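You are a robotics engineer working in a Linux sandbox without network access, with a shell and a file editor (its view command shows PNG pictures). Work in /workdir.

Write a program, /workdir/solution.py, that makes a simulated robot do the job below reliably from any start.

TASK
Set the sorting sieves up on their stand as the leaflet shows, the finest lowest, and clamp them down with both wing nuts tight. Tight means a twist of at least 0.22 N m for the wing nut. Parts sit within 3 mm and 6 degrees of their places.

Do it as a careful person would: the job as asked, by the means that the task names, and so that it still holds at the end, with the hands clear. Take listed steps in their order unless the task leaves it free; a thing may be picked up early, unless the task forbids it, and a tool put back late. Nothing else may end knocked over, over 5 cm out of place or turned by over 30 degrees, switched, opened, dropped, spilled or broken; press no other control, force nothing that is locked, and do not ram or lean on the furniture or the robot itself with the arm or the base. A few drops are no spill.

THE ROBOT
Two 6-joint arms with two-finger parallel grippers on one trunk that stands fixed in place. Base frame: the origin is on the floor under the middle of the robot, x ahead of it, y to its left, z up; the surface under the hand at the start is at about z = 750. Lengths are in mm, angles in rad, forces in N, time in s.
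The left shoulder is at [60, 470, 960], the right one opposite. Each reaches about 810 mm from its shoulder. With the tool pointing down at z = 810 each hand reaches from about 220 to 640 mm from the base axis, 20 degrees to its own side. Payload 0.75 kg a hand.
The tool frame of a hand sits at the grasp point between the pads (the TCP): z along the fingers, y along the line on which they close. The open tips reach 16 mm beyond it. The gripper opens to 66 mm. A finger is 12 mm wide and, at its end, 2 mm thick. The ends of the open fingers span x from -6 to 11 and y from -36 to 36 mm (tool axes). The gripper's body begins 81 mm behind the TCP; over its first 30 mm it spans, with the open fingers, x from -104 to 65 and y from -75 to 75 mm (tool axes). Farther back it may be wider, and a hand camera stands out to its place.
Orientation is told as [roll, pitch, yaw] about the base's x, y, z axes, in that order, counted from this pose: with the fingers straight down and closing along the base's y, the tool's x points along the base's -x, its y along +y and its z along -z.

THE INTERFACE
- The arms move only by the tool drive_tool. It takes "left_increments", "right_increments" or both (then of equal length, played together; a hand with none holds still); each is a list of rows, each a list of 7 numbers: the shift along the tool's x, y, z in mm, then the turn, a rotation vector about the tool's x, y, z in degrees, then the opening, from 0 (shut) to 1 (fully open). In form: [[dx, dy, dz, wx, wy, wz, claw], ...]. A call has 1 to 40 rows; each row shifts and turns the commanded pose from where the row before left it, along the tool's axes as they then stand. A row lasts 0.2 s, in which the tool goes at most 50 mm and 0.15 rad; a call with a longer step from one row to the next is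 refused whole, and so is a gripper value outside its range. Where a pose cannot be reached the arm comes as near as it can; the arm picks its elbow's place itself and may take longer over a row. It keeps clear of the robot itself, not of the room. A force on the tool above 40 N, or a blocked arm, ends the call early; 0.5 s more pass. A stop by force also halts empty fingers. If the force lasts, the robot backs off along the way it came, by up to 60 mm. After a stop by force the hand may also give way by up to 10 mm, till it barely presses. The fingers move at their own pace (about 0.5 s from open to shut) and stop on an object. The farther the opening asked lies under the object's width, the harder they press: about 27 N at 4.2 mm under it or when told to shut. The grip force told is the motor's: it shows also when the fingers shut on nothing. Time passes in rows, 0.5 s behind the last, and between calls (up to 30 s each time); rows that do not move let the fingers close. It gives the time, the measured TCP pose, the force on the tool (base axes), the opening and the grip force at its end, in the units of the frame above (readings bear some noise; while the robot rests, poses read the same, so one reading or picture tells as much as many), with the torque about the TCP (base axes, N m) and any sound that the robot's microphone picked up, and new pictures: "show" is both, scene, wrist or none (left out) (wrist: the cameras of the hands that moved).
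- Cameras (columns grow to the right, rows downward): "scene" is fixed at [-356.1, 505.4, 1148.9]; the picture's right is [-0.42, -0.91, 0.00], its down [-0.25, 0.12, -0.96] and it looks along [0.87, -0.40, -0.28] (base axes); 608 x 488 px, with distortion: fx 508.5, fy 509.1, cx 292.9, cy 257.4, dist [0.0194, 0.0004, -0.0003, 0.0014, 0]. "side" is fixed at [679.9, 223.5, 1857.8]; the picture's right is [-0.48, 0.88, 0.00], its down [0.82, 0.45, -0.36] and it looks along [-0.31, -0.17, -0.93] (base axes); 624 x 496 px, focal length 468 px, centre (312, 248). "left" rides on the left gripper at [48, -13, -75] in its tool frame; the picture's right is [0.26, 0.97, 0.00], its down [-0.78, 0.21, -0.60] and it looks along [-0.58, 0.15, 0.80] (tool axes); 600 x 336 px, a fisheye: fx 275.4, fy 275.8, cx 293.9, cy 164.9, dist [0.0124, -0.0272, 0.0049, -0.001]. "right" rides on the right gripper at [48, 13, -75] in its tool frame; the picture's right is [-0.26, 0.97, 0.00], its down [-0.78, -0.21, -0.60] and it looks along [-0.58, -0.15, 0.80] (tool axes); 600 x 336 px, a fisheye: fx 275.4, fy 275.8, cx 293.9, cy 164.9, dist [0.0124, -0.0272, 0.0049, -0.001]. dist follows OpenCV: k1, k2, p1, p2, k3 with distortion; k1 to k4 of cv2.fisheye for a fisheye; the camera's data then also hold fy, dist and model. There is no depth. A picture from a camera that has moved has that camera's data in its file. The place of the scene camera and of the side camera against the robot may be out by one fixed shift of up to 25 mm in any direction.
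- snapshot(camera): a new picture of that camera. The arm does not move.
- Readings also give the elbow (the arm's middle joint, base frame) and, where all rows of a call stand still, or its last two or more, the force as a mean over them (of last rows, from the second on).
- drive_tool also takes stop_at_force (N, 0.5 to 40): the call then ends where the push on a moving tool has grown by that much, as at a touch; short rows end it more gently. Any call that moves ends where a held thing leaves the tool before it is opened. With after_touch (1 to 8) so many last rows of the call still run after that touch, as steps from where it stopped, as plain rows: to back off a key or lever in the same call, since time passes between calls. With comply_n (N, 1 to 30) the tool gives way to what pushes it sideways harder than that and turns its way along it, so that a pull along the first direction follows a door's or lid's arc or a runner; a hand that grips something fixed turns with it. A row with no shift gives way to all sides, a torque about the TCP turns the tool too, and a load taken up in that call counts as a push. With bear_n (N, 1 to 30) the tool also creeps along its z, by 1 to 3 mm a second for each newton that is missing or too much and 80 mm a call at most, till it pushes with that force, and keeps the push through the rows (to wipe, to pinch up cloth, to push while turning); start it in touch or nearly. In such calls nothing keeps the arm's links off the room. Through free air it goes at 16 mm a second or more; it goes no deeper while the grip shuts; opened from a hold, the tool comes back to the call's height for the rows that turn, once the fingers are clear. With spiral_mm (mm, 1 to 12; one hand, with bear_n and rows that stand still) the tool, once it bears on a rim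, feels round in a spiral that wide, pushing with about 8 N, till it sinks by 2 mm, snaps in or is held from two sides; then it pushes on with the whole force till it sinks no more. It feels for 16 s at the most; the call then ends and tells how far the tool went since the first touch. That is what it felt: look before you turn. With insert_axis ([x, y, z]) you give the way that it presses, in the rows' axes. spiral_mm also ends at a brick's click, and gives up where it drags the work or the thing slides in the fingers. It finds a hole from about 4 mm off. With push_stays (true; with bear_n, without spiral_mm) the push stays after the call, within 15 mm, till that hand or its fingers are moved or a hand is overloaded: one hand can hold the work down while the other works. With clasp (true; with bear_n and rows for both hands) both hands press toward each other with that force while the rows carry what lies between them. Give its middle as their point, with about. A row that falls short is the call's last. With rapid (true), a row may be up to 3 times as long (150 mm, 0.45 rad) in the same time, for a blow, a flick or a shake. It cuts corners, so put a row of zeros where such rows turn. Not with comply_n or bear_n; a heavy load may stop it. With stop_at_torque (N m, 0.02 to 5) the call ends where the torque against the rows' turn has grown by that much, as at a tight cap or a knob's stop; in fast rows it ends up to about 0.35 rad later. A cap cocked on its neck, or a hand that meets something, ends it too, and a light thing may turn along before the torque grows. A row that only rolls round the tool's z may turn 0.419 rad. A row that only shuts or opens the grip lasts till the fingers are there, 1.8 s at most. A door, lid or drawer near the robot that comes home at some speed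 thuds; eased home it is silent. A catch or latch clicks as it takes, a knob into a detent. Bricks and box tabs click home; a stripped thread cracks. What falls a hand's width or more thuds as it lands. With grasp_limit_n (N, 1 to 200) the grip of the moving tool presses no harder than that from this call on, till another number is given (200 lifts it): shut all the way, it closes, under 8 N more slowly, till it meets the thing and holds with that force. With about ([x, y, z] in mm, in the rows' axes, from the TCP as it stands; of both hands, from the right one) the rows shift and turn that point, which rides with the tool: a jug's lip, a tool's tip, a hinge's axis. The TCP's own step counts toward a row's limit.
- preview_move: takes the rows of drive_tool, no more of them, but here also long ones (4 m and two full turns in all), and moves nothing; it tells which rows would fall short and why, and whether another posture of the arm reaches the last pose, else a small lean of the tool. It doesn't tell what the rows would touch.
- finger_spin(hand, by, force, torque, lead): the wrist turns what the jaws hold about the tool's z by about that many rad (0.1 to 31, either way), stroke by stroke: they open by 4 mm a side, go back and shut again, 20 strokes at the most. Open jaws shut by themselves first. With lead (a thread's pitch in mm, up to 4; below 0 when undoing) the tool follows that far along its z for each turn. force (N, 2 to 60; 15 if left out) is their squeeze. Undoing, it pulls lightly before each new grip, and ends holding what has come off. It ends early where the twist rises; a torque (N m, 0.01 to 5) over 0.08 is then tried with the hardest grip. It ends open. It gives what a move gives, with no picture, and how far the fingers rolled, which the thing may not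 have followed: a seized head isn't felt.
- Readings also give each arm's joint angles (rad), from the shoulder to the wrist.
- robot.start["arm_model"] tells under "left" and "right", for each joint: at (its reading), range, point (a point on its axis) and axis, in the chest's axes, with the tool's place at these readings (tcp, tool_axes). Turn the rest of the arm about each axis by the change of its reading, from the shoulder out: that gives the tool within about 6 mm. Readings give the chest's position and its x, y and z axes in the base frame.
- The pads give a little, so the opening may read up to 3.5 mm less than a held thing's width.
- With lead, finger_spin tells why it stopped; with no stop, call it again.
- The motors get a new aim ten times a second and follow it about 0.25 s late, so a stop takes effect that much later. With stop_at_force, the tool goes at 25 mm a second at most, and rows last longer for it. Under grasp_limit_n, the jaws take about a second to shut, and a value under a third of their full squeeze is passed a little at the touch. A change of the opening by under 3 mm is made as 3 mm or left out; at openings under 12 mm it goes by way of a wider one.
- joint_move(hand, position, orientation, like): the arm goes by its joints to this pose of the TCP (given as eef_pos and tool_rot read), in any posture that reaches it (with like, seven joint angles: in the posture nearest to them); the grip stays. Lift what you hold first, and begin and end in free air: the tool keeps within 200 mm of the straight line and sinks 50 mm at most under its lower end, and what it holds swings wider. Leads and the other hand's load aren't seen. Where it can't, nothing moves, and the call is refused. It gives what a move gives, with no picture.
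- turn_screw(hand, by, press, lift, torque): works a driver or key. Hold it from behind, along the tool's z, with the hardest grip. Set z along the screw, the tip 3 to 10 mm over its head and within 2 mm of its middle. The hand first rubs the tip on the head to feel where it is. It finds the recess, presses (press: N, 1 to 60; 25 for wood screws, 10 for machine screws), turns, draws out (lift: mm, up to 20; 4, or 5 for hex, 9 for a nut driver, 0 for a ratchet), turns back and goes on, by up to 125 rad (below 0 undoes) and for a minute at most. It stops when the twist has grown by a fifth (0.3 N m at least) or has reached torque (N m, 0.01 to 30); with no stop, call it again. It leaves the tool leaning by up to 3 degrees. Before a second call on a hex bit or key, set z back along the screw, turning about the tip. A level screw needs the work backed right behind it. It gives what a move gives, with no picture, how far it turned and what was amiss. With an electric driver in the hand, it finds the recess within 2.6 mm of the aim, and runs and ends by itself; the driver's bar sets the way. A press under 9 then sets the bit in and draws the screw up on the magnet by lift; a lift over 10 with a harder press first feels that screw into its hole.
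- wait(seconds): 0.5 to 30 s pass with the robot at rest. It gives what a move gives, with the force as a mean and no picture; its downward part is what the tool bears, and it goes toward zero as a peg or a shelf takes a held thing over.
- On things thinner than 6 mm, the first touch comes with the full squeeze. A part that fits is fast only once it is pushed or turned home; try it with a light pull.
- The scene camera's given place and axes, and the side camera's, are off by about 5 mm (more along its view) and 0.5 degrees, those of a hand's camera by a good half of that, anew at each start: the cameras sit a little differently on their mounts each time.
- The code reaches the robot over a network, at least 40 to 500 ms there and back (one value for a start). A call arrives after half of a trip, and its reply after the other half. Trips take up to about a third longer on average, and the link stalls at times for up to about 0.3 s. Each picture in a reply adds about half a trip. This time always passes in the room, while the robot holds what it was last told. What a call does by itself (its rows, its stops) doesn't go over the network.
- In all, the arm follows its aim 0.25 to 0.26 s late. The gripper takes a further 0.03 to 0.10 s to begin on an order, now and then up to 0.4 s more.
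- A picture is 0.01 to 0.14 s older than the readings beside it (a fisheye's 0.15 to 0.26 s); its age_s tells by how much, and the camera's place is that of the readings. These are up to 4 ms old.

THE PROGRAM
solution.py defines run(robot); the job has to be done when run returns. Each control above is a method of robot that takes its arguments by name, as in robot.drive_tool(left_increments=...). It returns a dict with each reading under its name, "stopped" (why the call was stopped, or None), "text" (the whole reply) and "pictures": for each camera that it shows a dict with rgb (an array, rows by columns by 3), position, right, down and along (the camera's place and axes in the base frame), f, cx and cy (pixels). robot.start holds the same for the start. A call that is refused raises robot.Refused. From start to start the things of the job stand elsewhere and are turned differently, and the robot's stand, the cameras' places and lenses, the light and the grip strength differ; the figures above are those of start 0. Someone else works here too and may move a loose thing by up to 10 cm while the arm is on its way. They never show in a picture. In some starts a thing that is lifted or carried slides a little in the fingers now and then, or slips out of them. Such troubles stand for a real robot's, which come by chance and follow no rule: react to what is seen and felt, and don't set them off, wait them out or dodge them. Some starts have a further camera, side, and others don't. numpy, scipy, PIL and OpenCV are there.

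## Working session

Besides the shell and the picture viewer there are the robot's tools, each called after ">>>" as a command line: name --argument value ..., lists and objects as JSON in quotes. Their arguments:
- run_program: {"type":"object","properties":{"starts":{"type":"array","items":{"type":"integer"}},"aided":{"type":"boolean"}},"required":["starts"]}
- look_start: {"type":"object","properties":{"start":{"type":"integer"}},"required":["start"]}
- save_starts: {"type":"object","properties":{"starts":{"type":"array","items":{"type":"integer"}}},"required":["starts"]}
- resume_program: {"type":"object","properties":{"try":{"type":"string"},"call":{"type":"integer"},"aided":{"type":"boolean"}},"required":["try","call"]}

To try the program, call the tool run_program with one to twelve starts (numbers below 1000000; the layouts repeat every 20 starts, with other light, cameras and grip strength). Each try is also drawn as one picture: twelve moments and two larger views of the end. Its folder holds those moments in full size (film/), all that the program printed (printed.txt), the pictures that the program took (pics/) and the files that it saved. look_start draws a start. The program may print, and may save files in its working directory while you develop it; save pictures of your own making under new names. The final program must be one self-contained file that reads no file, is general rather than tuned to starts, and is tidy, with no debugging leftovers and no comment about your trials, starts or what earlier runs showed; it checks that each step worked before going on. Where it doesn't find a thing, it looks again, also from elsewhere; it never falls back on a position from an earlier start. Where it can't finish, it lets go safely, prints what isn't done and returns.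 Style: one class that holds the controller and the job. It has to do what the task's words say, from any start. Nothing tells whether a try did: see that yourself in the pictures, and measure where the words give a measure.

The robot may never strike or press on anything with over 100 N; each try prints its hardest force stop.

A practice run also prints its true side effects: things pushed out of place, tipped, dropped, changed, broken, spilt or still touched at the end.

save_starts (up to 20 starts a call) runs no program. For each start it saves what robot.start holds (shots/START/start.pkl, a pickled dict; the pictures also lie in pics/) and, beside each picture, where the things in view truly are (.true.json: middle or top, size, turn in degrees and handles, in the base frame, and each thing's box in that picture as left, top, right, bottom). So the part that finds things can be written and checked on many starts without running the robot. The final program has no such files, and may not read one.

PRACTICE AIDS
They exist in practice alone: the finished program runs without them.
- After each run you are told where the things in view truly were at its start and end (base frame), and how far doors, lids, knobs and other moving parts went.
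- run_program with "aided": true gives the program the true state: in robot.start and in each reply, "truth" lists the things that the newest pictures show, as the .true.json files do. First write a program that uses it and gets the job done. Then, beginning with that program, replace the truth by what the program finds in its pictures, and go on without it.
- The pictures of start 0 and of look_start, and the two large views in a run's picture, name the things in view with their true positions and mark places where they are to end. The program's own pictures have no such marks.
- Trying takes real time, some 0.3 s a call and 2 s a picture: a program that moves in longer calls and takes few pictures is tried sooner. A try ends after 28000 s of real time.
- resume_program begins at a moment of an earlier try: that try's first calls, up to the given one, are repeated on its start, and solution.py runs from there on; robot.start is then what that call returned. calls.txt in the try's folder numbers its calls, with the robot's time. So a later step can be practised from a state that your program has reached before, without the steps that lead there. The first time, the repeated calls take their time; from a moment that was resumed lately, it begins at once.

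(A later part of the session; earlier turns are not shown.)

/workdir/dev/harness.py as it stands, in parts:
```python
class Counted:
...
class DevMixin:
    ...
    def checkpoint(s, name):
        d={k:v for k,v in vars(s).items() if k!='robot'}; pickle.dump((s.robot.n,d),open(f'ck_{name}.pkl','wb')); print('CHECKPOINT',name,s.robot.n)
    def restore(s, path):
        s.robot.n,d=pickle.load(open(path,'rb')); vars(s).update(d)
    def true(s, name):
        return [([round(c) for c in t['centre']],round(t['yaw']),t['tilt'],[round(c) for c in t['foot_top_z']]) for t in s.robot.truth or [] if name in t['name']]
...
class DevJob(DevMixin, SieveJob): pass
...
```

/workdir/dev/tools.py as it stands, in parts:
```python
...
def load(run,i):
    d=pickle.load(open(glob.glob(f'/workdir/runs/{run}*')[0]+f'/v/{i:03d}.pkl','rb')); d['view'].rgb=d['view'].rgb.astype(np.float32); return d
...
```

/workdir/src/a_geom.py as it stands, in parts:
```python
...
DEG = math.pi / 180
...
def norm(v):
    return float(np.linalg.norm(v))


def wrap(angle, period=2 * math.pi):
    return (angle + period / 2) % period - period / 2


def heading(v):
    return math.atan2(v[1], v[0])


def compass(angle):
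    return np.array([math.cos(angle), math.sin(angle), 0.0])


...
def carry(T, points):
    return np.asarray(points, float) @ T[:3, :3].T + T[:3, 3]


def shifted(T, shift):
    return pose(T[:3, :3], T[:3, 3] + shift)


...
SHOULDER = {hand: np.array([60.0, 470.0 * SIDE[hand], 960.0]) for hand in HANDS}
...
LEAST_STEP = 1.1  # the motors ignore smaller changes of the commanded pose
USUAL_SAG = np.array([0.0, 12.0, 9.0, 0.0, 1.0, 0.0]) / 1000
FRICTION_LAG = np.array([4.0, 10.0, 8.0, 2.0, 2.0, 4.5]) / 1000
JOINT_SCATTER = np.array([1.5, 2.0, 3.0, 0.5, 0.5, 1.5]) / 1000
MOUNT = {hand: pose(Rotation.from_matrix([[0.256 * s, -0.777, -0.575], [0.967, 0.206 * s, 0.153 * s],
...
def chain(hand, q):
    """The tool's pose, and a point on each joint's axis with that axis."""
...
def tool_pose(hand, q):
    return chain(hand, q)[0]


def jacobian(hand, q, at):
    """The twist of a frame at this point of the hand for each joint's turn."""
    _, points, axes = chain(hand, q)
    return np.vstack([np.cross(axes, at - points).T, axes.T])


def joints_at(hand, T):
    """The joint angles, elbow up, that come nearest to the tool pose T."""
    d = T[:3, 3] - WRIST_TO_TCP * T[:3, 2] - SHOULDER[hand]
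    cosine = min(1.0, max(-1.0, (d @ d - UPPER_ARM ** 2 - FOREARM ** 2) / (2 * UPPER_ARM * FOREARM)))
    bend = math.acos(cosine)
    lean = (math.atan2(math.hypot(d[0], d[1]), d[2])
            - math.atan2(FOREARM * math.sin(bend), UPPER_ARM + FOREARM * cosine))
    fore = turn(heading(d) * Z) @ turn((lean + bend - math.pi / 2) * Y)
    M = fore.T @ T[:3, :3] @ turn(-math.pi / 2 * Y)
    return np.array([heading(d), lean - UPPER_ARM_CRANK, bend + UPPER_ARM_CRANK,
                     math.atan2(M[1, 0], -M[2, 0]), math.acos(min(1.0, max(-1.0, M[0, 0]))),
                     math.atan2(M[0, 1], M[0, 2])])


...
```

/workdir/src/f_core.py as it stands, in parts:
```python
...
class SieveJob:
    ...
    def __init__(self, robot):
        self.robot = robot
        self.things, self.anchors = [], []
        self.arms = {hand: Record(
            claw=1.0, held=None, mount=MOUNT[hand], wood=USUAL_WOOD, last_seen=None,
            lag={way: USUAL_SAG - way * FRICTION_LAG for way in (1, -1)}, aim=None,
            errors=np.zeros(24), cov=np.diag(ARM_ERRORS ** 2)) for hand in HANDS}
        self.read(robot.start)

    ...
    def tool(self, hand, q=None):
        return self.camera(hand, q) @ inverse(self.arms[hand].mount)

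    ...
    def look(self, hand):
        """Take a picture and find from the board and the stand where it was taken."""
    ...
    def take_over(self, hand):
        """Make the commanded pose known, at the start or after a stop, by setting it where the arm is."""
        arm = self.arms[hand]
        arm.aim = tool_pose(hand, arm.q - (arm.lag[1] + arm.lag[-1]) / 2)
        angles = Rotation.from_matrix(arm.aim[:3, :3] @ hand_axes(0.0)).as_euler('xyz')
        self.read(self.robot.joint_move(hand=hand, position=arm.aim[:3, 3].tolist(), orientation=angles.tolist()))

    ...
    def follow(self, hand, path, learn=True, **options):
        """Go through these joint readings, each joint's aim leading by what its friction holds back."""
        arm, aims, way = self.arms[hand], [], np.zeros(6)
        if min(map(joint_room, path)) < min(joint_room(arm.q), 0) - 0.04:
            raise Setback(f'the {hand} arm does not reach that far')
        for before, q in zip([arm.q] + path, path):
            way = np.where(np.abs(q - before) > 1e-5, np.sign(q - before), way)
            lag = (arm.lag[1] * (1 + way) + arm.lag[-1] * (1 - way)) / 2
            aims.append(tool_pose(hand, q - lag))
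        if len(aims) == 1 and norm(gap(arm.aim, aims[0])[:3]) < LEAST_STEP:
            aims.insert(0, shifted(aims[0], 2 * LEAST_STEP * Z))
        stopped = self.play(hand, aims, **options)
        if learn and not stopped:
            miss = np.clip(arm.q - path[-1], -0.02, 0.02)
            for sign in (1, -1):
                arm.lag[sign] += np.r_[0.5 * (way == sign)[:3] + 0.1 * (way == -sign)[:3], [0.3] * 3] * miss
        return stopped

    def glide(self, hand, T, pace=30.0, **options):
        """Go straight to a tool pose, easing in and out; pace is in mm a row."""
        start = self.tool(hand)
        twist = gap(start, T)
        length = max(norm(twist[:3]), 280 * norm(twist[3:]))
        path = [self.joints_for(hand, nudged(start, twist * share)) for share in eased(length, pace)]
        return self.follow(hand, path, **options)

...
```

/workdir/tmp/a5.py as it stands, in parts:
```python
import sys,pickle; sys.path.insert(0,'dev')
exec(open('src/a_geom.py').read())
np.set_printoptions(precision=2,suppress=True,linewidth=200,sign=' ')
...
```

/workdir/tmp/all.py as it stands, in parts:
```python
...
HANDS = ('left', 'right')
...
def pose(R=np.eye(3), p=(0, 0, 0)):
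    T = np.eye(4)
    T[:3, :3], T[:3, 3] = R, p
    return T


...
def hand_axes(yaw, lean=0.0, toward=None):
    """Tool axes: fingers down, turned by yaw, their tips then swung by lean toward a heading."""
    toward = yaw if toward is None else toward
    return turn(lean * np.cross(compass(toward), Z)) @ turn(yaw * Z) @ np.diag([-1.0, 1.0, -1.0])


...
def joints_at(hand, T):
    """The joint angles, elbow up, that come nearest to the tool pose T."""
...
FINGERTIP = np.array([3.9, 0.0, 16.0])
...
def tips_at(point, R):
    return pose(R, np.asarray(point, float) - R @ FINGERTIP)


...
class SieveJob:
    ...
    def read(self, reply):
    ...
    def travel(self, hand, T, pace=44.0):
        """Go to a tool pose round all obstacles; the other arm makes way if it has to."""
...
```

```bash
cd /workdir && cat dev/build.sh dev/harness.py dev/tools.py dev/e8.py dev/e7.py dev/e6.py dev/show.py dev/lib.py dev/brief.py
```

```text
#!/bin/bash
# build.sh EXPERIMENT : dev build
cd /workdir
( echo "import os; os.environ['OMP_NUM_THREADS']=os.environ['OPENBLAS_NUM_THREADS']='1'"; cat src/*.py dev/tools.py dev/harness.py "$@" ) > solution.py; python3 -m py_compile solution.py
class Counted:
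    def __init__(s, robot, n=0):
        s._r=robot; s.n=n; s.start=robot.start; s.Refused=robot.Refused; s.truth=robot.start.get('truth'); s.last=robot.start
    def __getattr__(s, k):
        f=getattr(s._r,k)
        def g(**kw):
            s.n+=1; r=f(**kw); s.last=r
            if r.get('truth'): s.truth=r['truth']
            for key in r:
                if 'sound' in key or 'heard' in key: print('   SOUND',key,r[key])
            return r
        return g
class DevMixin:
    nview=0
    def keep(s, view, tag=''):
        s.nview+=1; import os; os.makedirs('v',exist_ok=True)
        v=Record(**vars(view)); v.rgb=np.clip(view.rgb,0,255).astype(np.uint8)
        pickle.dump(dict(view=v,things=s.things,arms=s.arms,truth=s.robot.truth,tools={h:s.tool(h) for h in HANDS},tag=tag,call=s.robot.n),open(f'v/{s.nview:03d}.pkl','wb'))
    def look(s, hand, *a, **k):
        T0=s.camera(hand); v=super().look(hand,*a,**k); s.keep(v,sys._getframe(1).f_code.co_name)
        print(f'   look#{s.nview} c{s.robot.n} t{s.reply["t"]:.0f} {hand} {sys._getframe(1).f_code.co_name} {v.fit.share:.2f}/{v.fit.count}',(gap(T0,v.T)*MM).round(1))
        return v
    def follow(s, hand, path, *a, **k):
        arm=s.arms[hand]; q0,aim0,t0=arm.q,joints_at(hand,arm.aim),s.reply['t']; r=super().follow(hand,path,*a,**k)
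        pickle.dump(dict(hand=hand,q0=q0,aim0=aim0,path=np.array(path),q=arm.q,aim=joints_at(hand,arm.aim),stopped=r,who=sys._getframe(1).f_code.co_name,learn=k.get('learn',True),force=arm.force,moment=arm.moment,t=s.reply['t'],t0=t0,held=arm.held and arm.held.name,call=s.robot.n),open('follow.pkl','ab'))
        return r
    def checkpoint(s, name):
        d={k:v for k,v in vars(s).items() if k!='robot'}; pickle.dump((s.robot.n,d),open(f'ck_{name}.pkl','wb')); print('CHECKPOINT',name,s.robot.n)
    def restore(s, path):
        s.robot.n,d=pickle.load(open(path,'rb')); vars(s).update(d)
    def true(s, name):
        return [([round(c) for c in t['centre']],round(t['yaw']),t['tilt'],[round(c) for c in t['foot_top_z']]) for t in s.robot.truth or [] if name in t['name']]
    def tell(s, hand, tag=''):
        a=s.arms[hand]; print(tag,f't{s.reply["t"]:.0f}','tip',carry(s.tool(hand),FINGERTIP),'F',a.force.round(1),'M',a.moment,'w',a.opening,s.reply[hand+'_grasp_force'],'e',((a.q-joints_at(hand,a.aim))*1e3).round(),s.reply['stopped'] or '')
class DevJob(DevMixin, SieveJob): pass
KIND={'catch pan':'sieve','fine sieve':'sieve','medium sieve':'sieve','coarse sieve':'sieve','sieve lid':'lid','clamp yoke':'yoke','wing nut':'nut'}
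def truth_start(robot):
    import os
    j=DevJob(Counted(robot)); j.things=true_things(int(os.getcwd().split('start')[-1])); j.board,j.stand=j.anchors=j.things[:2]
    for p in j.things[2:]: p.kind=KIND[p.name]
    for h in HANDS: j.take_over(h)
    for h in HANDS:
        s=SIDE[h]; views=[]; b=j.board.T[:3,3]
        for p,R in (((310,s*170+b[1],1030),hand_axes(0,0)),((340,s*170+b[1],960),hand_axes(-s*70*DEG,15*DEG,-s*45*DEG)),((380,s*170+b[1],960),hand_axes(s*30*DEG,25*DEG,-s*50*DEG))):
            j.glide(h,pose(R,p)); views.append(j.look(h))
        j.find_fingers(h,views); print(gap(MOUNT[h],j.arms[h].mount)*MM)
    return j
def tilt_of(T): return round(math.acos(min(1,T[2,2]))/DEG,1)
import pickle, time, sys, copy, json, glob, traceback
sys.path.insert(0,'/workdir/dev')
from mont import mont
np.set_printoptions(precision=2, suppress=True, linewidth=200)
cv2.setNumThreads(1)
MM=np.array([1,1,1,1e3,1e3,1e3])
def overlay(view, shown, things, s=2, crop=None):
    im=cv2.resize(np.ascontiguousarray(np.clip(view.rgb,0,255).astype(np.uint8)[:,:,::-1]),None,fx=s,fy=s,interpolation=cv2.INTER_CUBIC)
    for e in all_edges([(view,t) for t in shown],things):
        off,tr=nearest_edge(scan(e,4),1.2)
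        for (u,v),o,t in zip(e.pixels,off,tr):
            cv2.circle(im,(int(((u+.5)*s-.5)*16),int(((v+.5)*s-.5)*16)),16,(0,255,0) if abs(o)<1.2 and t>.2 else (0,0,255),-1,cv2.LINE_AA,4)
    if crop is not None:
        p,r=crop; u,v=project(view,np.asarray(p,float)); im=cv2.getRectSubPix(im,(int(2*r*s),int(2*r*s)),(float(u*s),float(v*s)))
    return im
def from_truth(t):
    n=t['name']; c=np.array(t['centre']); low=t['foot_top_z'][0]; yaw=t['yaw']*DEG
    paints={'catch pan':'grey','fine sieve':'green','medium sieve':'yellow','coarse sieve':'blue'}
    if n in paints: p,a=sieve(paints[n]),0
    elif n=='sieve lid': p,a=LID,0
    elif n=='clamp yoke': p,a=YOKE,yaw+90*DEG
    elif n=='wing nut': p,a=NUT,yaw
    elif n=='sieve board': p,a,low=BOARD,yaw+90*DEG,759
    elif n=='sieve stand': p,a=STAND,yaw+90*DEG
    else: return None
    return Record(name=n,pieces=p,T=pose(turn(a*Z),(c[0],c[1],low)),truth=t)
def truth_at(i):
    out=[]
    for f in glob.glob(f'/workdir/shots/{i%20}/pics/*.true.json'):
        for t in json.load(open(f))['things']:
            t=dict(t); t.pop('box',None)
            if t not in out: out.append(t)
    return out
def true_things(i):
    T=[x for x in map(from_truth,truth_at(i)) if x]
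    return sorted(T,key=lambda t:{'sieve board':0,'sieve stand':1}.get(t.name,2))
def load(run,i):
    d=pickle.load(open(glob.glob(f'/workdir/runs/{run}*')[0]+f'/v/{i:03d}.pkl','rb')); d['view'].rgb=d['view'].rgb.astype(np.float32); return d
def elevation(v,p,half=(46,-12,48),s=6):
    """picture resampled on the upright plane through p facing the eye"""
    u=unit(np.cross(Z,v.T[:3,3]-p)); a=np.arange(-half[0],half[0],1/s); b=np.arange(half[2],half[1],-1/s)
    P=p+a[None,:,None]*u+b[:,None,None]*Z; px=project(v,P).astype(np.float32)
    return np.ascontiguousarray(np.clip(cv2.remap(v.rgb,px[...,0],px[...,1],cv2.INTER_CUBIC),0,255).astype(np.uint8)[:,:,::-1])
def follows(run):
    L=[]; f=open(glob.glob(f'/workdir/runs/{run}*')[0]+'/follow.pkl','rb')
    while True:
        try: L.append(Record(**pickle.load(f)))
        except EOFError: return L
def offline(path):
    j=SieveJob.__new__(SieveJob); vars(j).update(pickle.load(open(path,'rb'))[1]); return j
MOUTH={'sieve':6.3,'lid':6.3,'yoke':24,'nut':7.25}; MID={'sieve':17.2,'lid':15.2,'yoke':5,'nut':9.25}
def put(j,p,seat,below):
    name=p.name; print('=====',name)
    goals=alike('lid' if p.kind=='nut' else p.kind,seat)
    m=j.best_move(p,squared(p),goals)
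    if not m: print('NO MOVE'); return
    h=m.hand; o=OTHER[h]; a=j.arms[h]; G=m.goal@m.grasp; mouth=MOUTH[p.kind]
    print(h,'lean',180-tilt_of(G),'cam above' if G[2,0]>0 else 'cam below',j.joints_for(h,G))
    P=j.best_post(o,p,m.goal,[G,backed_off(G),m.start@m.grasp]); j.arms[o].claw=1.; j.travel(o,P); j.look(o)
    def tr(): return sorted(j.true(name),key=lambda t:norm(t[0]-j.tool(h)[:3,3]))[:1]
    j.pick(p,m); j.tell(h,'picked'); print(tr())
    def meas(d):
        T0=j.tool(h)@a.grip; p.T=T0; f=j.measure(h,doubt_in_hand(p,d)); print('MEAS',gap(T0,p.T)*MM,round(f.share,2),f.count,'est',carry(p.T,MID[p.kind]*Z),tilt_of(p.T),tr())
    j.travel(h,shifted(m.goal,(mouth+11)*Z)@inverse(a.grip))
    if norm(gap(j.tool(o),P)[:3])>20: j.travel(o,P)
    meas(3.5); j.checkpoint(f'{j.robot.n}')
    entry=m.goal.copy()
    if below is not None: entry[:2,3]=below.T[:2,3]
    j.glide(h,shifted(entry,(mouth+6)*Z)@inverse(a.grip)); meas(1)
    for k in range(8):
        e=j.steer(h,entry,mouth+np.array([6,6,4,2.5,2.5]))
        e2=j.steer(h,entry,mouth+np.array([1.5,0.5,-.5,-1.5,-2.5,-3.5]),False); print('peck',e*MM,e2*MM,a.force,tr())
        if e2[2]<mouth-2:
            e3=j.steer(h,m.goal,np.linspace(mouth-4,-1,3+int(mouth/4)),False); print('home',e3*MM,a.force); meas(1.5)
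            if p.T[2,3]-m.goal[2,3]<2.5 and tilt_of(p.T)<3: break
            j.steer(h,entry,np.linspace(3,mouth+6,3+int(mouth/4))); meas(1.5)
    j.follow(h,[a.q],learn=False); j.fingers(h,OPENING[p.kind]); a.held=None; print('open',tr()); j.glide(h,backed_off(j.tool(h)))
    p.T=m.goal; f=fit_pose(p,doubt_in_hand(p,1.5),[(j.look(k),p) for k in HANDS],j.things,2)
    print('END',gap(m.goal,p.T)*MM,round(f.share,2),tr(),j.true('stand')); j.anchors.append(p); j.checkpoint(f'{j.robot.n}')
def run(robot):
  try:
    j=truth_start(robot); below=None
    for name,z in (('catch pan',12),('fine sieve',40),('medium sieve',68),('coarse sieve',96),('sieve lid',124),('clamp yoke',134)):
        p=[t for t in j.things if t.name==name][0]
        put(j,p,j.stand.T@pose(p=z*Z),below if z<130 else None); below=p
    for p,side in zip([t for t in j.things if t.name=='wing nut'],(1,-1)):
        c=np.array(p.truth['centre']); h='right' if c[1]<0 else 'left'; j.arms[h].claw=1.
        R=hand_axes(heading(c-SHOULDER[h]),15*DEG); j.travel(h,pose(R,c-R@[-10,0,75])); v=j.look(h)
        f=j.find_nut(p,c,759,[v]); print('NUT',f.share,f.count,carry(p.T,NUT_MIDDLE),heading(p.T[:3,0])/DEG,p.T[2,:3],j.true('wing'))
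        put(j,p,j.stand.T@pose(p=(0,side*58,150.75)),None)
  except Exception: traceback.print_exc(file=sys.stdout)
  print(' '*3000)
def at_tip(R,p): return pose(R,np.asarray(p,float)-R@FINGERTIP)
def run(robot):
    j=DevJob(Counted(robot)); j.restore('/workdir/runs/009_start19/ck_open.pkl'); h='right'; a=j.arms[h]
    rod=carry(j.stand.T,[0,-58,158])
    j.glide(h,shifted(j.tool(h),30*Z))
    j.glide('left',j.tool('left')@pose(p=-40*Z)); j.look('left')
    R=hand_axes(45*DEG,12*DEG); foot=910.
    AX=np.array([0,0,16.])
    def at(z): return pose(R,np.r_[rod[:2],z]-R@AX)
    a.claw=23/66
    j.glide(h,at(foot+32)); j.look(h)
    def roll(to,n=16,**o):
        q=joints_at(h,a.aim); return j.play(h,[a.aim@pose(turn(Z*(to-q[5])*(k+1)/n)) for k in range(n)],**o)
    def with_roll(T):
        q=j.joints_for(h,T); return T@pose(turn(Z*(a.q[5]-q[5])))
    for k in range(5):
        w=j.true('wing')[0][1]*DEG
        roll(-2.9); 
        d=wrap(heading(j.tool(h)[:3,1])-w-90*DEG,math.pi); d=d+math.pi if d<-.5 else max(d,0)
        roll(-2.9+d,6)
        G=with_roll(at(foot+24)); j.settle(h,G,AX,(1,1.5,.05),3)
        G=with_roll(at(foot+8)); j.glide(h,G); j.take_over(h); j.tell(h,'in'); print(carry(j.tool(h),AX)-rod)
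        for to in np.arange(-2.9+d,2.91,.5 if k<2 else 1)[1:]:
            roll(to,2 if k<2 else 4); print(f'roll {to:.1f} y {heading(j.tool(h)[:3,1])/DEG:.0f}',carry(j.tool(h),AX)-rod,a.moment[2],round((a.q-joints_at(h,a.aim))[5]*1e3),j.true('wing')[0],j.true('stand')[0][:2])
        j.glide(h,with_roll(at(foot+30)))
        j.look('left'); print(j.true('wing')[0],j.true('stand'))
        foot=j.true('wing')[0][3][0]
        if abs(j.true('stand')[0][1]+90)>3: break
    print(j.robot.truth[0]); print(list(j.reply))
def run(robot):
    d = Dev(robot); L = []; H = ('left', 'right')
    def both(Ts, tag, extra=0, **kw):
        if kw.get('jm'):
            for h,T in Ts.items():
                d.last=robot.joint_move(hand=h,position=T[:3,3].tolist(),orientation=Rot.from_matrix(T[:3,:3]@R0).as_euler('xyz').tolist()); d.cmd[h]=T
        else:
            rows = {h: d.rows(h, Ts[h], 30, 0.12) for h in Ts}
            n = max(len(r) for r in rows.values()) + extra
            try: d.last = robot.drive_tool(**{h + '_increments': rows[h] + still(d, h, n - len(rows[h])) for h in Ts}, **kw)
            except robot.Refused as e:
                for h in Ts: d.last = robot.drive_tool(**{h + '_increments': rows[h]}, **kw)
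        L.append(dict(tag=tag, cmd={k: v.copy() for k, v in d.cmd.items()}, read={k: v for k, v in d.last.items() if k not in ('pictures', 'truth')}))
    base = {'left': pose(toolR(-45, 25), [475, 100, 980]), 'right': pose(toolR(45, 25), [475, -100, 980])}
    both(base, 'go'); q={h:ARM[h].ik(base[h]) for h in H}
    def js(jl,jr,s,tag,**kw): both({h:ARM[h].fk(q[h]+np.eye(6)[j]*s/1000) for h,j in zip(H,(jl,jr))},tag,**kw)
    for kw in (dict(comply_n=30),dict(stop_at_force=39),dict(rapid=True),dict(jm=1)):
        for s in range(1,21): js(4,3,s,'ramp',**kw)
        for k in range(15): js(4,3,k%2*20,'alt',**kw)
        print(kw,d.last['t'],d.last['text'][-200:])
        pickle.dump(L, open('L.pkl', 'wb'))
# show.py RUN "[idx]" cols scale [crop: thing-name-or-tip radius] [raw]
exec(open('/workdir/dev/lib.py').read())
run=glob.glob('/workdir/runs/'+sys.argv[1]+'*')[0]; ims=[]; sc=float(sys.argv[4])
for i in eval(sys.argv[2]):
    if not os.path.exists(f'{run}/v/{i:03d}.pkl'): continue
    d=pickle.load(open(f'{run}/v/{i:03d}.pkl','rb')); v=d['view']; v.rgb=v.rgb.astype(np.float32); crop=None
    if len(sys.argv)>6:
        w=sys.argv[5]
        p=carry(d['tools'][w],FINGERTIP) if w in HANDS else eval(w) if w[0]=='[' else carry([t for t in d['things'] if w.rstrip('01') in t.name][int(w[-1]) if w[-1] in '01' else 0].T,[0,0,8])
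        crop=(p,int(sys.argv[6]))
    shown=[] if 'raw' in sys.argv else list(d['things'])
    if 'palm' in sys.argv:
        o=OTHER[v.hand]; shown=[Record(pieces=p,T=T) for p,T in hand_solids(o,d['tools'][o],d['arms'][o].opening)]; v.hands=v.hands[:2]; d['things']=shown
    im=overlay(v,shown,d['things'],sc,crop); cv2.putText(im,f"{i} {v.hand} {d['tag']}",(5,15),0,0.5,(0,255,255),1); ims.append(im)
mont(ims,int(sys.argv[3]),'/workdir/tmp/m.png')
import os
os.environ['OMP_NUM_THREADS']=os.environ['OPENBLAS_NUM_THREADS']='1'
import glob,sys,pickle,time,json
open('/workdir/tmp/all.py','w').write(''.join(open(_f).read() for _f in sorted(glob.glob('/workdir/src/*.py'))))
exec(compile(open('/workdir/tmp/all.py').read(),'/workdir/tmp/all.py','exec'))
exec(compile(open('/workdir/dev/tools.py').read(),'/workdir/dev/tools.py','exec'))
import re,sys
for l in sys.stdin:
    l=re.sub(r'-?\d+\.\d\d+',lambda m:f'{float(m.group()):.2f}' if 0.3<float(m.group())<1 and len(m.group())>5 else f'{float(m.group()):.1f}',l.rstrip()); l=re.sub(r' +',' ',l).replace(', ',',').replace('[ ','[').replace(' ]',']')
    if l.strip(): print(l[:190])
```

View /workdir/start0/pics/000_scene.png

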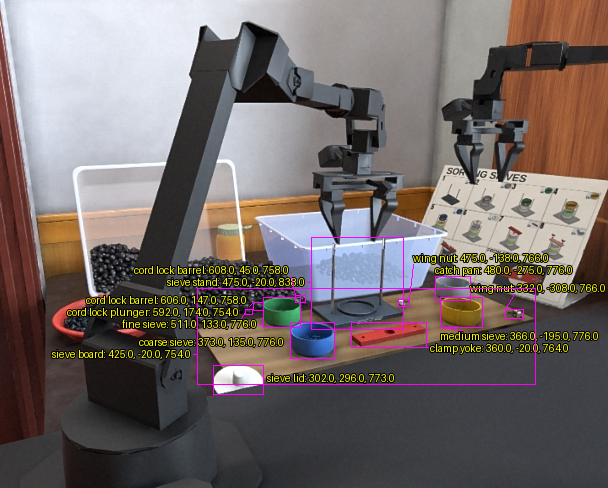

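```bash
cd /workdir && cat > tmp/t_jm.py <<'EOF'
exec(open('/workdir/dev/lib.py').read())
L=pickle.load(open('/workdir/runs/008_start19/L.pkl','rb'))
print(len(L))
def rd(r,h):
    R = Rotation.from_euler('xyz', r[h + '_tool_rot']).as_matrix() @ hand_axes(0.0)
    return joints_at(h,pose(R, r[h + '_eef_pos']))
for m,name in enumerate(('comply','stop','rapid','jm')):
    S=L[1+35*m:1+35*(m+1)]
    for h in HANDS:
        E=np.array([rd(l['read'],h)-joints_at(h,l['cmd'][h]) for l in S])*1e3
        print(name,h,'mean',E.mean(0).round(1),'sd',E.std(0).round(1),'dsd',(np.diff(E,axis=0).std(0)/1.414).round(1), 'dt',np.diff([l['read']['t'] for l in S]).mean().round(2))
S=L[-35:]
for l in S: print(l['tag'],((rd(l['read'],'left')-joints_at('left',l['cmd']['left']))*1e3).round(1),((rd(l['read'],'right')-joints_at('right',l['cmd']['right']))*1e3).round(1))
EOF
python3 tmp/t_jm.py
```

```text
141
comply left mean [ 0.7  8.3  6.7 -4.6 -1.8 -1.6] sd [0.4 2.6 2.3 2.  4.8 2.3] dsd [0.2 0.6 1.2 1.2 4.6 1. ] dt 0.79
comply right mean [ 4.8 -0.2 -2.4 -2.8  7.5  2.5] sd [1.2 1.5 2.8 5.5 1.7 3.7] dsd [0.4 0.3 0.8 6.2 1.2 1.4] dt 0.79
stop left mean [ 0.9  3.7  5.3 -2.4  0.6 -0.8] sd [0.3 0.8 2.  1.4 4.6 1.2] dsd [0.3 0.5 1.  1.1 4.8 0.8] dt 0.8
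stop right mean [ 3.5  3.9 -8.2 -2.6  8.6  2.2] sd [0.4 1.1 2.7 3.7 4.4 1.7] dsd [0.3 0.4 1.  3.5 2.7 1.1] dt 0.8
rapid left mean [ 1.5  2.2  4.8 -3.3 -0.2 -0.1] sd [0.4 0.5 1.1 1.3 4.7 0.9] dsd [0.2 0.4 0.8 1.  4.4 0.7] dt 0.79
rapid right mean [  3.6   7.5 -12.7  -1.5  12.6   0.7] sd [0.4 0.9 1.2 4.2 2.6 1.4] dsd [0.3 0.5 0.9 3.  1.5 1. ] dt 0.79
jm left mean [ 0.8 11.5 10.2  0.9  1.5 -0. ] sd [0.5 2.8 0.9 2.  4.2 1. ] dsd [0.4 0.5 0.6 1.6 4.9 0.9] dt 1.59
jm right mean [ 1.9 12.3  9.5 -0.8  1.4 -0.4] sd [0.8 2.  2.  4.  2.6 1.6] dsd [0.3 0.4 0.9 4.7 2.3 1. ] dt 1.59
ramp [ 1.3  4.9  9.   0.9 -2.6 -0.2] [ 3.5  8.7  3.4  2.9  3.5 -0.8]
ramp [ 1.   5.3  9.1  1.2 -2.2 -0.6] [ 3.4  8.9  5.5  2.   1.2 -1.1]
ramp [ 1.7  4.6 11.6  0.9 -4.9  0.2] [ 3.1  9.9  4.7  0.9  3.  -1.3]
ramp [ 1.   8.5 10.   4.2  3.7 -1.3] [ 3.4  8.8  7.5 -2.6  1.2  0.4]
ramp [ 1.7  8.4 10.7  1.5  2.2  0.9] [ 2.6  9.1  8.  -0.7  0.5 -2. ]
ramp [ 1.7  8.6 11.2  1.5  0.6  0.9] [ 2.6  9.  10.3 -1.7 -1.6 -2.1]
ramp [ 1.7  9.5 10.5  1.7  1.3  0.8] [ 2.5 10.1  8.9 -2.8  0.7 -2.1]
ramp [ 1.2  9.8 10.8  2.2  2.6  0.1] [ 2.5 10.8  8.5 -3.8  0.4 -2.1]
ramp [ 1.2 10.  11.3  2.2  1.   0.1] [ 2.5 10.5 10.  -4.8 -0.8 -2.2]
ramp [ 1.1  9.8 12.   2.2 -0.5 -0. ] [ 2.7 10.3 11.  -6.8 -1.7  0.4]
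ramp [ 0.9 10.1 12.   2.3 -1.9 -0.2] [ 2.4 11.7  8.7 -4.3  8.5 -0.8]
ramp [ 0.9 10.4 11.2  2.2  1.7  0.8] [ 2.2 12.   7.9 -0.7  5.2  0. ]
ramp [ 0.8 10.7 11.1  2.3  0.5  0.6] [ 2.2 12.1  8.1 -1.7  4.9  0. ]
ramp [ 0.8 10.7 11.1  2.3 -0.5  0.6] [ 2.  12.4  7.9 -2.6  4.7 -0.2]
ramp [ 0.6 11.4 10.3  2.9 -0.5 -0.9] [ 1.9 12.8  7.7 -3.5  4.6 -0.3]
ramp [ 0.4 12.1  9.8  2.9  2.3 -0.1] [ 2.  11.3 10.7  0.7  1.4 -1.4]
ramp [ 0.7 12.5  9.6  1.6  1.2  0.9] [ 2.  11.4 11.2 -0.3  0.8 -1.5]
ramp [ 0.6 12.3 10.3  1.7 -0.2  0.7] [ 1.7 11.5 11.3 -1.1  0.6 -1.8]
ramp [ 0.6 12.4 10.5  1.7 -1.5  0.8] [ 1.4 12.9 10.8 -2.  -0.3 -2.2]
ramp [ 0.8 12.3 10.   0.8  3.1  1.4] [ 1.4 13.  11.1 -2.9 -0.6 -2.2]
alt [ 1.  12.1 11.4 -0.4  0.9  0.5] [ 1.3 13.2 11.1  6.1 -2.6 -2.6]
alt [-0.  13.  10.5  3.6  1.7 -0.8] [ 1.3 13.6 10.2 -8.8 -1.8  1. ]
alt [ 0.3 12.7 11.  -0.1 12.7 -0.3] [ 1.8 14.1  9.2  5.7  0.4  2.7]
alt [ 0.6 13.1 10.4 -1.  -2.9  0.4] [ 2.5 14.   9.9 -7.7  3.1  4.3]
alt [ 0.9 13.6  9.5 -4.8  7.6  1. ] [ 2.  13.4 10.9  1.4  2.2  3.5]
alt [-0.1 13.8  9.1  2.4  4.4 -2.1] [ 1.  13.5 11.6 -1.7 -1.6 -0.7]
alt [ 0.3 14.2  9.   0.3  4.2 -0.5] [ 0.8 13.8 10.8  6.5  5.2 -0.5]
alt [ 1.  14.2  9.2  1.   0.   0.7] [ 0.5 14.6  9.6 -3.9 -3.8 -1.8]
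alt [ 0.  14.9  8.4 -1.5 12.2 -1.7] [ 0.8 13.8 11.6  3.   1.2 -0.4]
alt [-0.3 14.3  9.9 -1.2 -6.7 -2.1] [ 1.5 13.9 11.7 -4.6 -0.3  1.5]
alt [ 0.9 14.8  9.   0.5  9.5 -0.1] [ 0.8 14.3 11.2  4.7 -0.9  0.5]
alt [ 0.6 14.5  9.1 -3.2  2.  -0.2] [ 1.1 15.3  9.4 -4.8  4.6  1.3]
alt [-0.4 14.2 10.5  0.  -0.3 -2.8] [ 0.8 14.8 10.7  6.7  2.3 -0.6]
alt [ 0.8 15.1  9.5 -1.2 -4.1  0.8] [ 0.9 15.3  9.7  1.8  2.7 -0.8]
alt [ 1.  15.4  9.7 -3.6  6.5  0.5] [ 1.1 15.6  9.7  4.7  2.3 -0.1]
```

```bash
cd /workdir; cat tmp/t_lag.py; ls runs/015_start19 | head -40; tail -5 runs/015_start19/calls.txt | cut -c1-200
```

```text
exec(open('/workdir/dev/lib.py').read())
def feats(h,q):
    T,P,A=chain(h,q)
    # torque on each joint of unit weights at elbow, wrist, and moments of the hand along tool z and x
    f=lambda p:np.cross(p-P,-Z)
    tq=lambda v:(v*A).sum(1)
    return np.array([tq(f(P[2]))*[1,1,0,0,0,0],tq(f(P[3])),tq(np.cross(T[:3,2],-Z)[None])*100,tq(np.cross(T[:3,0],-Z)[None])*100]).T/100
for run in ('015_start19','015_start8'):
  for h in HANDS:
    L=[f for f in follows(run) if f.hand==h and not f.stopped and f.who in('travel','glide')]
    print(run,h)
    for k in range(6):
        R=[];y=[]
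        for f in L:
            P=np.vstack([f.q0,f.path])[:,k]; d=np.diff(P); w=np.sign(d[-1]); n=len(d)
            while n>0 and np.sign(d[n-1])==w: n-=1
            if abs(P[-1]-P[n])<0.02: continue
            R.append(np.r_[feats(h,f.q)[k],-w]); y.append((f.q-f.aim)[k]*1e3)
        R=np.array(R);y=np.array(y); use={0:[4],1:[1,2,4],2:[1,2,4],3:[2,3,4],4:[2,3,4],5:[3,4]}[k]
        c=np.linalg.lstsq(R[:,use],y,rcond=None)[0]; c0=np.linalg.lstsq(np.c_[np.ones(len(y)),R[:,4]],y,rcond=None)[0]
        print('  ',k,len(y),c,'res %.1f'%(y-R[:,use]@c).std(),'| const',c0,'res %.1f'%(y-c0[0]-c0[1]*R[:,4]).std())
calls.txt
ck_105.pkl
ck_118.pkl
ck_131.pkl
ck_144.pkl
ck_157.pkl
ck_169.pkl
ck_202.pkl
ck_218.pkl
ck_231.pkl
ck_26.pkl
ck_41.pkl
ck_54.pkl
ck_78.pkl
ck_92.pkl
film
film.png
follow.pkl
pics
printed.txt
solution.py
v
241 393.3 s drive_tool
242 394.6 s drive_tool
243 403.5 s drive_tool
244 407.3 s drive_tool
245 408.1 s joint_move
```

```bash
cd /workdir && python3 - <<'EOF'
import re
p='src/a_geom.py'; s=open(p).read()
s=s.replace('''USUAL_SAG = np.array([0.0, 12.0, 9.0, 0.0, 1.0, 0.0]) / 1000
FRICTION_LAG = np.array([4.0, 10.0, 8.0, 2.0, 2.0, 4.5]) / 1000
''','''# How far each joint gives to the weights at the wrist, along the tool's z and along its x.
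GIVE = np.array([[0, 0.043, 0.032, 0, 0, 0], [0, 4, 2, 5, 5.5, 0], [0, 0, 0, 1, 2.8, 2]]) / 1000
FRICTION_LAG = np.array([5.2, 13.0, 8.5, 2.2, 3.0, 5.8]) / 1000
''')
s=s.replace('''def joints_at(hand, T):''','''def sag(hand, q):
    """How far the arm's weight pulls each joint off its aim."""
    T, points, axes = chain(hand, q)
    levers = GIVE[0, :, None] * (points[3] - points) + GIVE[1:].T @ T[:3, [2, 0]].T
    return (np.cross(Z, levers) * axes).sum(1)


def joints_at(hand, T):''')
open(p,'w').write(s)
p='src/f_core.py'; s=open(p).read()
s=s.replace("lag={way: USUAL_SAG - way * FRICTION_LAG for way in (1, -1)}","lag={way: -way * FRICTION_LAG for way in (1, -1)}")
s=s.replace("arm.q - (arm.lag[1] + arm.lag[-1]) / 2)","arm.q - sag(hand, arm.q) - (arm.lag[1] + arm.lag[-1]) / 2)")
s=s.replace("aims.append(tool_pose(hand, q - lag))","aims.append(tool_pose(hand, q - sag(hand, q) - lag))")
s=s.replace('''                arm.lag[sign] += np.r_[0.5 * (way == sign)[:3] + 0.1 * (way == -sign)[:3], [0.3] * 3] * miss
''','''                rate = np.r_[0.4 * (way == sign)[:3] + 0.1 * (way == -sign)[:3], [0.2] * 3]
                usual = -sign * FRICTION_LAG
                arm.lag[sign] = np.clip(arm.lag[sign] + rate * miss, usual - 0.012, usual + 0.012)
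''')
open(p,'w').write(s)
p='dev/harness.py'; s=open(p).read()
s=s.replace('''vars(s).update(d)
''','''vars(s).update(d)
        if '/015_' in path or '/009_' in path:
            for a in s.arms.values(): a.lag={way: -way * FRICTION_LAG for way in (1, -1)}
''')
open(p,'w').write(s)
EOF
cat > dev/e9.py <<'EOF'
def nimble(j,h,pts,**o):
    a=j.arms[h]; q=a.q.copy(); path=[]
    for p in pts:
        for _ in range(2):
            here=carry(j.tool(h,q),FINGERTIP); q[[1,3,4]]+=np.linalg.solve(jacobian(h,q,here)[:3,[1,3,4]],p-here)
        path.append(q.copy())
    j.follow(h,path,**o); return carry(j.tool(h),FINGERTIP)-pts[-1]
def run(robot):
  try:
    j=DevJob(Counted(robot)); j.restore('/workdir/runs/015_start19/ck_231.pkl'); h='left'; a=j.arms[h]
    foot=carry(j.stand.T,[0,58,150.75]); print(foot,j.true('wing'),j.true('stand'))
    nut=lambda:[t for t in j.true('wing') if t[0][2]>850]
    hd=heading(foot-SHOULDER[h]); R=hand_axes(hd,28*DEG); c=foot+2*compass(hd); a.claw=0.
    ang=nut()[0][1]*DEG+90*DEG
    at=lambda ang,z:c+15.5*compass(ang)+z*Z
    j.travel(h,tips_at(at(ang,35),R)); j.look('right')
    print(nimble(j,h,[at(ang,z) for z in (30,24,18,13,10,9)]),nut()); j.look('right')
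    z=9; da=math.pi/8
    for n in [4]*8+[16,16,32]:
        pts=[at(ang-da*(k+1),z-(k+1)/16) for k in range(n)]; ang-=da*n; z-=n/16
        e=nimble(j,h,pts); print(n,round(wrap(ang)/DEG),e,a.force,nut(),j.true('stand')[0][:2])
    j.look('right'); j.checkpoint('six')
    for n in [1]*24:
        pts=[at(ang-da*(k+1),z-(k+1)/16) for k in range(n)]; ang-=da*n; z-=n/16
        e=nimble(j,h,pts,learn=False); print(n,round(wrap(ang)/DEG),e,a.force,nut(),j.true('stand')[0][:2])
        if norm(e[:2])>7: break
    j.glide(h,shifted(j.tool(h),30*Z)); j.look('right'); print(nut(),j.true('stand')); j.checkpoint('seat')
  except Exception: traceback.print_exc(file=sys.stdout)
  print(' '*3000)
EOF
dev/build.sh dev/e9.py
```

```text
(no output)
```

>>> resume_program --try "015_start19" --call 231 --aided true

```text
start 19: the program ran to its end; ended at 430 s after 43 calls; force stops 0; side effects: none; picture: runs/016_start19/film.png
truly, at the start (base frame, mm): catch pan middle [480.0, -275.0, 776.0], turned -90.0 degrees; fine sieve middle [375.0, 125.0, 776.0], turned -65.0 degrees; medium sieve middle [335.0, -161.0, 776.0], turned 87.0 degrees; coarse sieve middle [480.0, 235.0, 776.0], turned -15.0 degrees; sieve lid middle [329.0, 253.0, 774.0], turned 100.0 degrees; clamp yoke middle [360.0, -20.0, 764.0], turned -90.0 degrees; wing nut middle [485.0, -160.0, 768.0], turned -90.0 degrees; wing nut middle [393.0, -245.0, 766.0], turned 58.0 degrees; sieve board middle [425.0, -20.0, 754.0], turned -90.0 degrees; sieve stand middle [475.0, -20.0, 838.0], turned -90.0 degrees; cord lock barrel middle [595.0, 61.0, 758.0], turned 119.0 degrees; cord lock plunger middle [583.0, 120.0, 754.0], turned 10.0 degrees; cord lock barrel middle [602.0,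 87.0, 758.0], turned -33.0 degrees; cord lock plunger middle [584.0, 142.0, 754.0], turned -132.0 degrees; cord lock barrel middle [608.0, 45.0, 758.0], turned 121.0 degrees; cord lock barrel middle [616.0, 69.0, 758.0], turned 16.0 degrees
truly, at the end (base frame, mm): catch pan middle [503.0, 13.0, 789.0], turned -16.0 degrees; fine sieve middle [502.0, 14.0, 817.0], turned 73.0 degrees; medium sieve middle [501.0, 14.0, 844.0], turned -39.0 degrees; coarse sieve middle [501.0, 13.0, 872.0], turned 50.0 degrees; sieve lid middle [500.0, 13.0, 898.0], turned -28.0 degrees; clamp yoke middle [501.0, 12.0, 898.0], turned -60.0 degrees; wing nut middle [473.0, 63.0, 919.0], turned -31.0 degrees; wing nut middle [392.0, -247.0, 766.0], turned 58.0 degrees; sieve stand middle [502.0, 12.0, 838.0], turned -60.0 degrees; sieve board middle [425.0, -20.0, 754.0], turned -90.0 degrees; cord lock barrel middle [595.0, 61.0, 758.0], turned 119.0 degrees; cord lock barrel middle [608.0, 45.0, 758.0], turned 121.0 degrees; cord lock barrel middle [602.0, 87.0, 758.0], turned -33.0 degrees; cord lock barrel middle [616.0, 69.0, 758.0], turned 16.0 degrees; cord lock barrel middle [631.0, 54.0, 758.0], turned 121.0 degrees; cord lock barrel middle [615.0, 108.0, 758.0], turned 82.0 degrees
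```

```bash
cd /workdir && python3 dev/brief.py < runs/016_start19/printed.txt; python3 dev/show.py 016 "range(60,90)" 2 1.3 raw; ls runs/016_start19/v
```

```text
[475. 38. 909.8] [([475,38,919],-15,0,[910,928]),([392,-247,766],58,90,[754,779])] [([475,-20,838],-90,0,[759,917])]
 look#84 c234 t381 right run 0.9/178 [-0.6 1.1 -0.2 3.8 1.3 -2.7]
[0.5 -0.7 0.8] [([475,38,919],-15,0,[910,928])]
 look#85 c236 t383 right run 0.9/178 [-0.1 0.1 -0. -0.1 0.2 -0.5]
4 -15 [1.5 1.9 1.2] [-1.4 2.1 3.4] [([475,38,919],-29,0,[910,928])] ([475,-20,838],-90)
4 -105 [11.3 9.3 2.7] [6.3 -2.4 -3.4] [([472,38,920],-54,1,[910,929])] ([474,-20,839],-90)
4 165 [1.7 -2.8 7.7] [6.8 -6.3 -1.1] [([478,38,920],-54,1,[910,929])] ([476,-20,839],-90)
4 75 [-8.3 -6.2 2.2] [-10.8 6. 3.4] [([475,38,919],-95,0,[910,928])] ([475,-20,838],-90)
4 -15 [9.3 9.3 9.9] [-3.3 8. 9.5] [([500,38,924],-95,9,[913,934])] ([488,-20,844],-90)
4 -105 [9.5 4.3 0.9] [12.8 -8.9 -2.4] [([470,38,920],-108,2,[910,930])] ([472,-20,840],-90)
4 165 [3.3 -2.6 5.0] [6. -5. -3.1] [([453,47,923],-87,8,[912,935])] ([485,-2,844],-68)
4 75 [5.3 2.9 0.4] [-3.1 4.7 4.4] [([473,62,919],-78,0,[909,928])] ([502,12,838],-60)
16 75 [-10.6 -10.2 2.6] [-7.9 3.1 8.5] [([483,63,921],-163,4,[910,931])] ([507,12,839],-60)
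16 75 [-10.9 -10.9 1.2] [-11.9 6.2 3.9] [([483,63,921],-146,4,[910,931])] ([507,12,839],-60)
32 75 [-4.0 -3.0 -3.3] [-5.9 4.7 1.2] [([483,63,921],-54,3,[910,931])] ([507,13,839],-60)
 look#86 c248 t409 right run 0.9/178 [-0.1 0. 0. -0.3 0. -0.5]
CHECKPOINT six 248
1 53 [-4.5 -3.8 -1.0] [5.5 -6.5 -0.7] [([484,63,921],-50,4,[911,932])] ([507,12,839],-60)
1 30 [-1.8 -2.4 -0.2] [-5.6 3.6 1.9] [([481,63,921],-46,3,[910,931])] ([506,13,839],-60)
1 8 [-1.0 0.3 -3.5] [-6.8 5.7 0.3] [([482,63,921],-43,3,[910,931])] ([507,13,839],-60)
1 -15 [-0.3 0.3 -0.7] [0.7 0.1 -1.9] [([479,63,920],-43,2,[910,930])] ([505,12,838],-60)
1 -37 [0.6 -0.4 -2.2] [-5.7 6.1 2.] [([473,63,919],-42,0,[910,928])] ([502,12,838],-60)
1 -60 [1.7 0.2 -2.8] [7.6 -6.6 -1.5] [([473,63,919],-42,0,[910,928])] ([502,12,838],-60)
1 -82 [0.5 0.3 -4.0] [2.9 -2.9 -3.] [([473,63,919],-42,0,[910,928])] ([502,12,838],-60)
1 -105 [1.3 1.2 -5.4] [4.8 -5.7 -4.3] [([473,63,919],-42,0,[910,928])] ([502,12,838],-60)
1 -127 [1.2 1.3 -4.1] [5.6 -4.2 -2.8] [([473,63,919],-42,0,[910,928])] ([502,12,838],-60)
1 -150 [-1.3 1.0 -5.8] [3.5 -4. -4.] [([473,63,919],-42,0,[910,928])] ([502,12,838],-60)
1 -172 [-0.8 1.5 -5.8] [3.6 -2.1 -4.1] [([473,63,919],-42,0,[910,928])] ([502,12,838],-60)
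1 165 [-0.6 1.4 -5.7] [1.9 -1.9 -4.] [([473,63,919],-42,0,[910,928])] ([502,12,838],-60)
1 143 [-0.7 0.8 -4.8] [4.4 -4.4 -3.1] [([473,63,919],-42,0,[910,928])] ([502,12,838],-60)
1 120 [-1.1 -1.4 -4.3] [2.4 -3.4 -2.5] [([475,63,919],-43,1,[910,929])] ([503,12,838],-60)
1 98 [-2.8 -3.0 -2.7] [5.6 -6.9 -1.3] [([478,63,920],-43,2,[910,930])] ([504,12,838],-60)
1 75 [-1.1 -2.3 -0.5] [4.6 -5.6 -0.5] [([484,63,921],-43,4,[910,931])] ([507,13,839],-60)
1 53 [-4.0 -3.4 -1.1] [-10.1 7.4 2.1] [([484,63,921],-39,4,[910,931])] ([507,13,839],-60)
1 30 [-2.2 -2.6 -2.6] [-6.6 6.4 1.9] [([478,63,920],-32,2,[910,930])] ([504,12,838],-60)
1 8 [0.8 -0.1 0.3] [1.6 -0.8 -0.8] [([480,63,920],-32,2,[910,930])] ([505,13,838],-60)
1 -15 [0.5 -0.7 -2.0] [-2.8 4.1 1.8] [([473,63,919],-31,0,[910,928])] ([502,12,838],-60)
1 -37 [0.0 0.2 -2.8] [4.6 -4.9 -0.9] [([473,63,919],-31,0,[910,928])] ([502,12,838],-60)
1 -60 [0.7 2.2 -3.1] [2.7 -0.9 -3.6] [([473,63,919],-31,0,[910,928])] ([502,12,838],-60)
1 -82 [0.8 1.3 -3.9] [4.5 -4. -3.] [([473,63,919],-31,0,[910,928])] ([502,12,838],-60)
1 -105 [1.5 0.5 -2.3] [9.7 -8. -1.5] [([473,63,919],-31,0,[910,928])] ([502,12,838],-60)
 look#87 c274 t430 right run 0.9/178 [-0.1 0. 0. -0.2 0.1 -0.3]
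[([473,63,919],-31,0,[910,928])] [([502,12,838],-60,0,[759,917])]
CHECKPOINT seat 274
084.pkl
085.pkl
086.pkl
087.pkl
```

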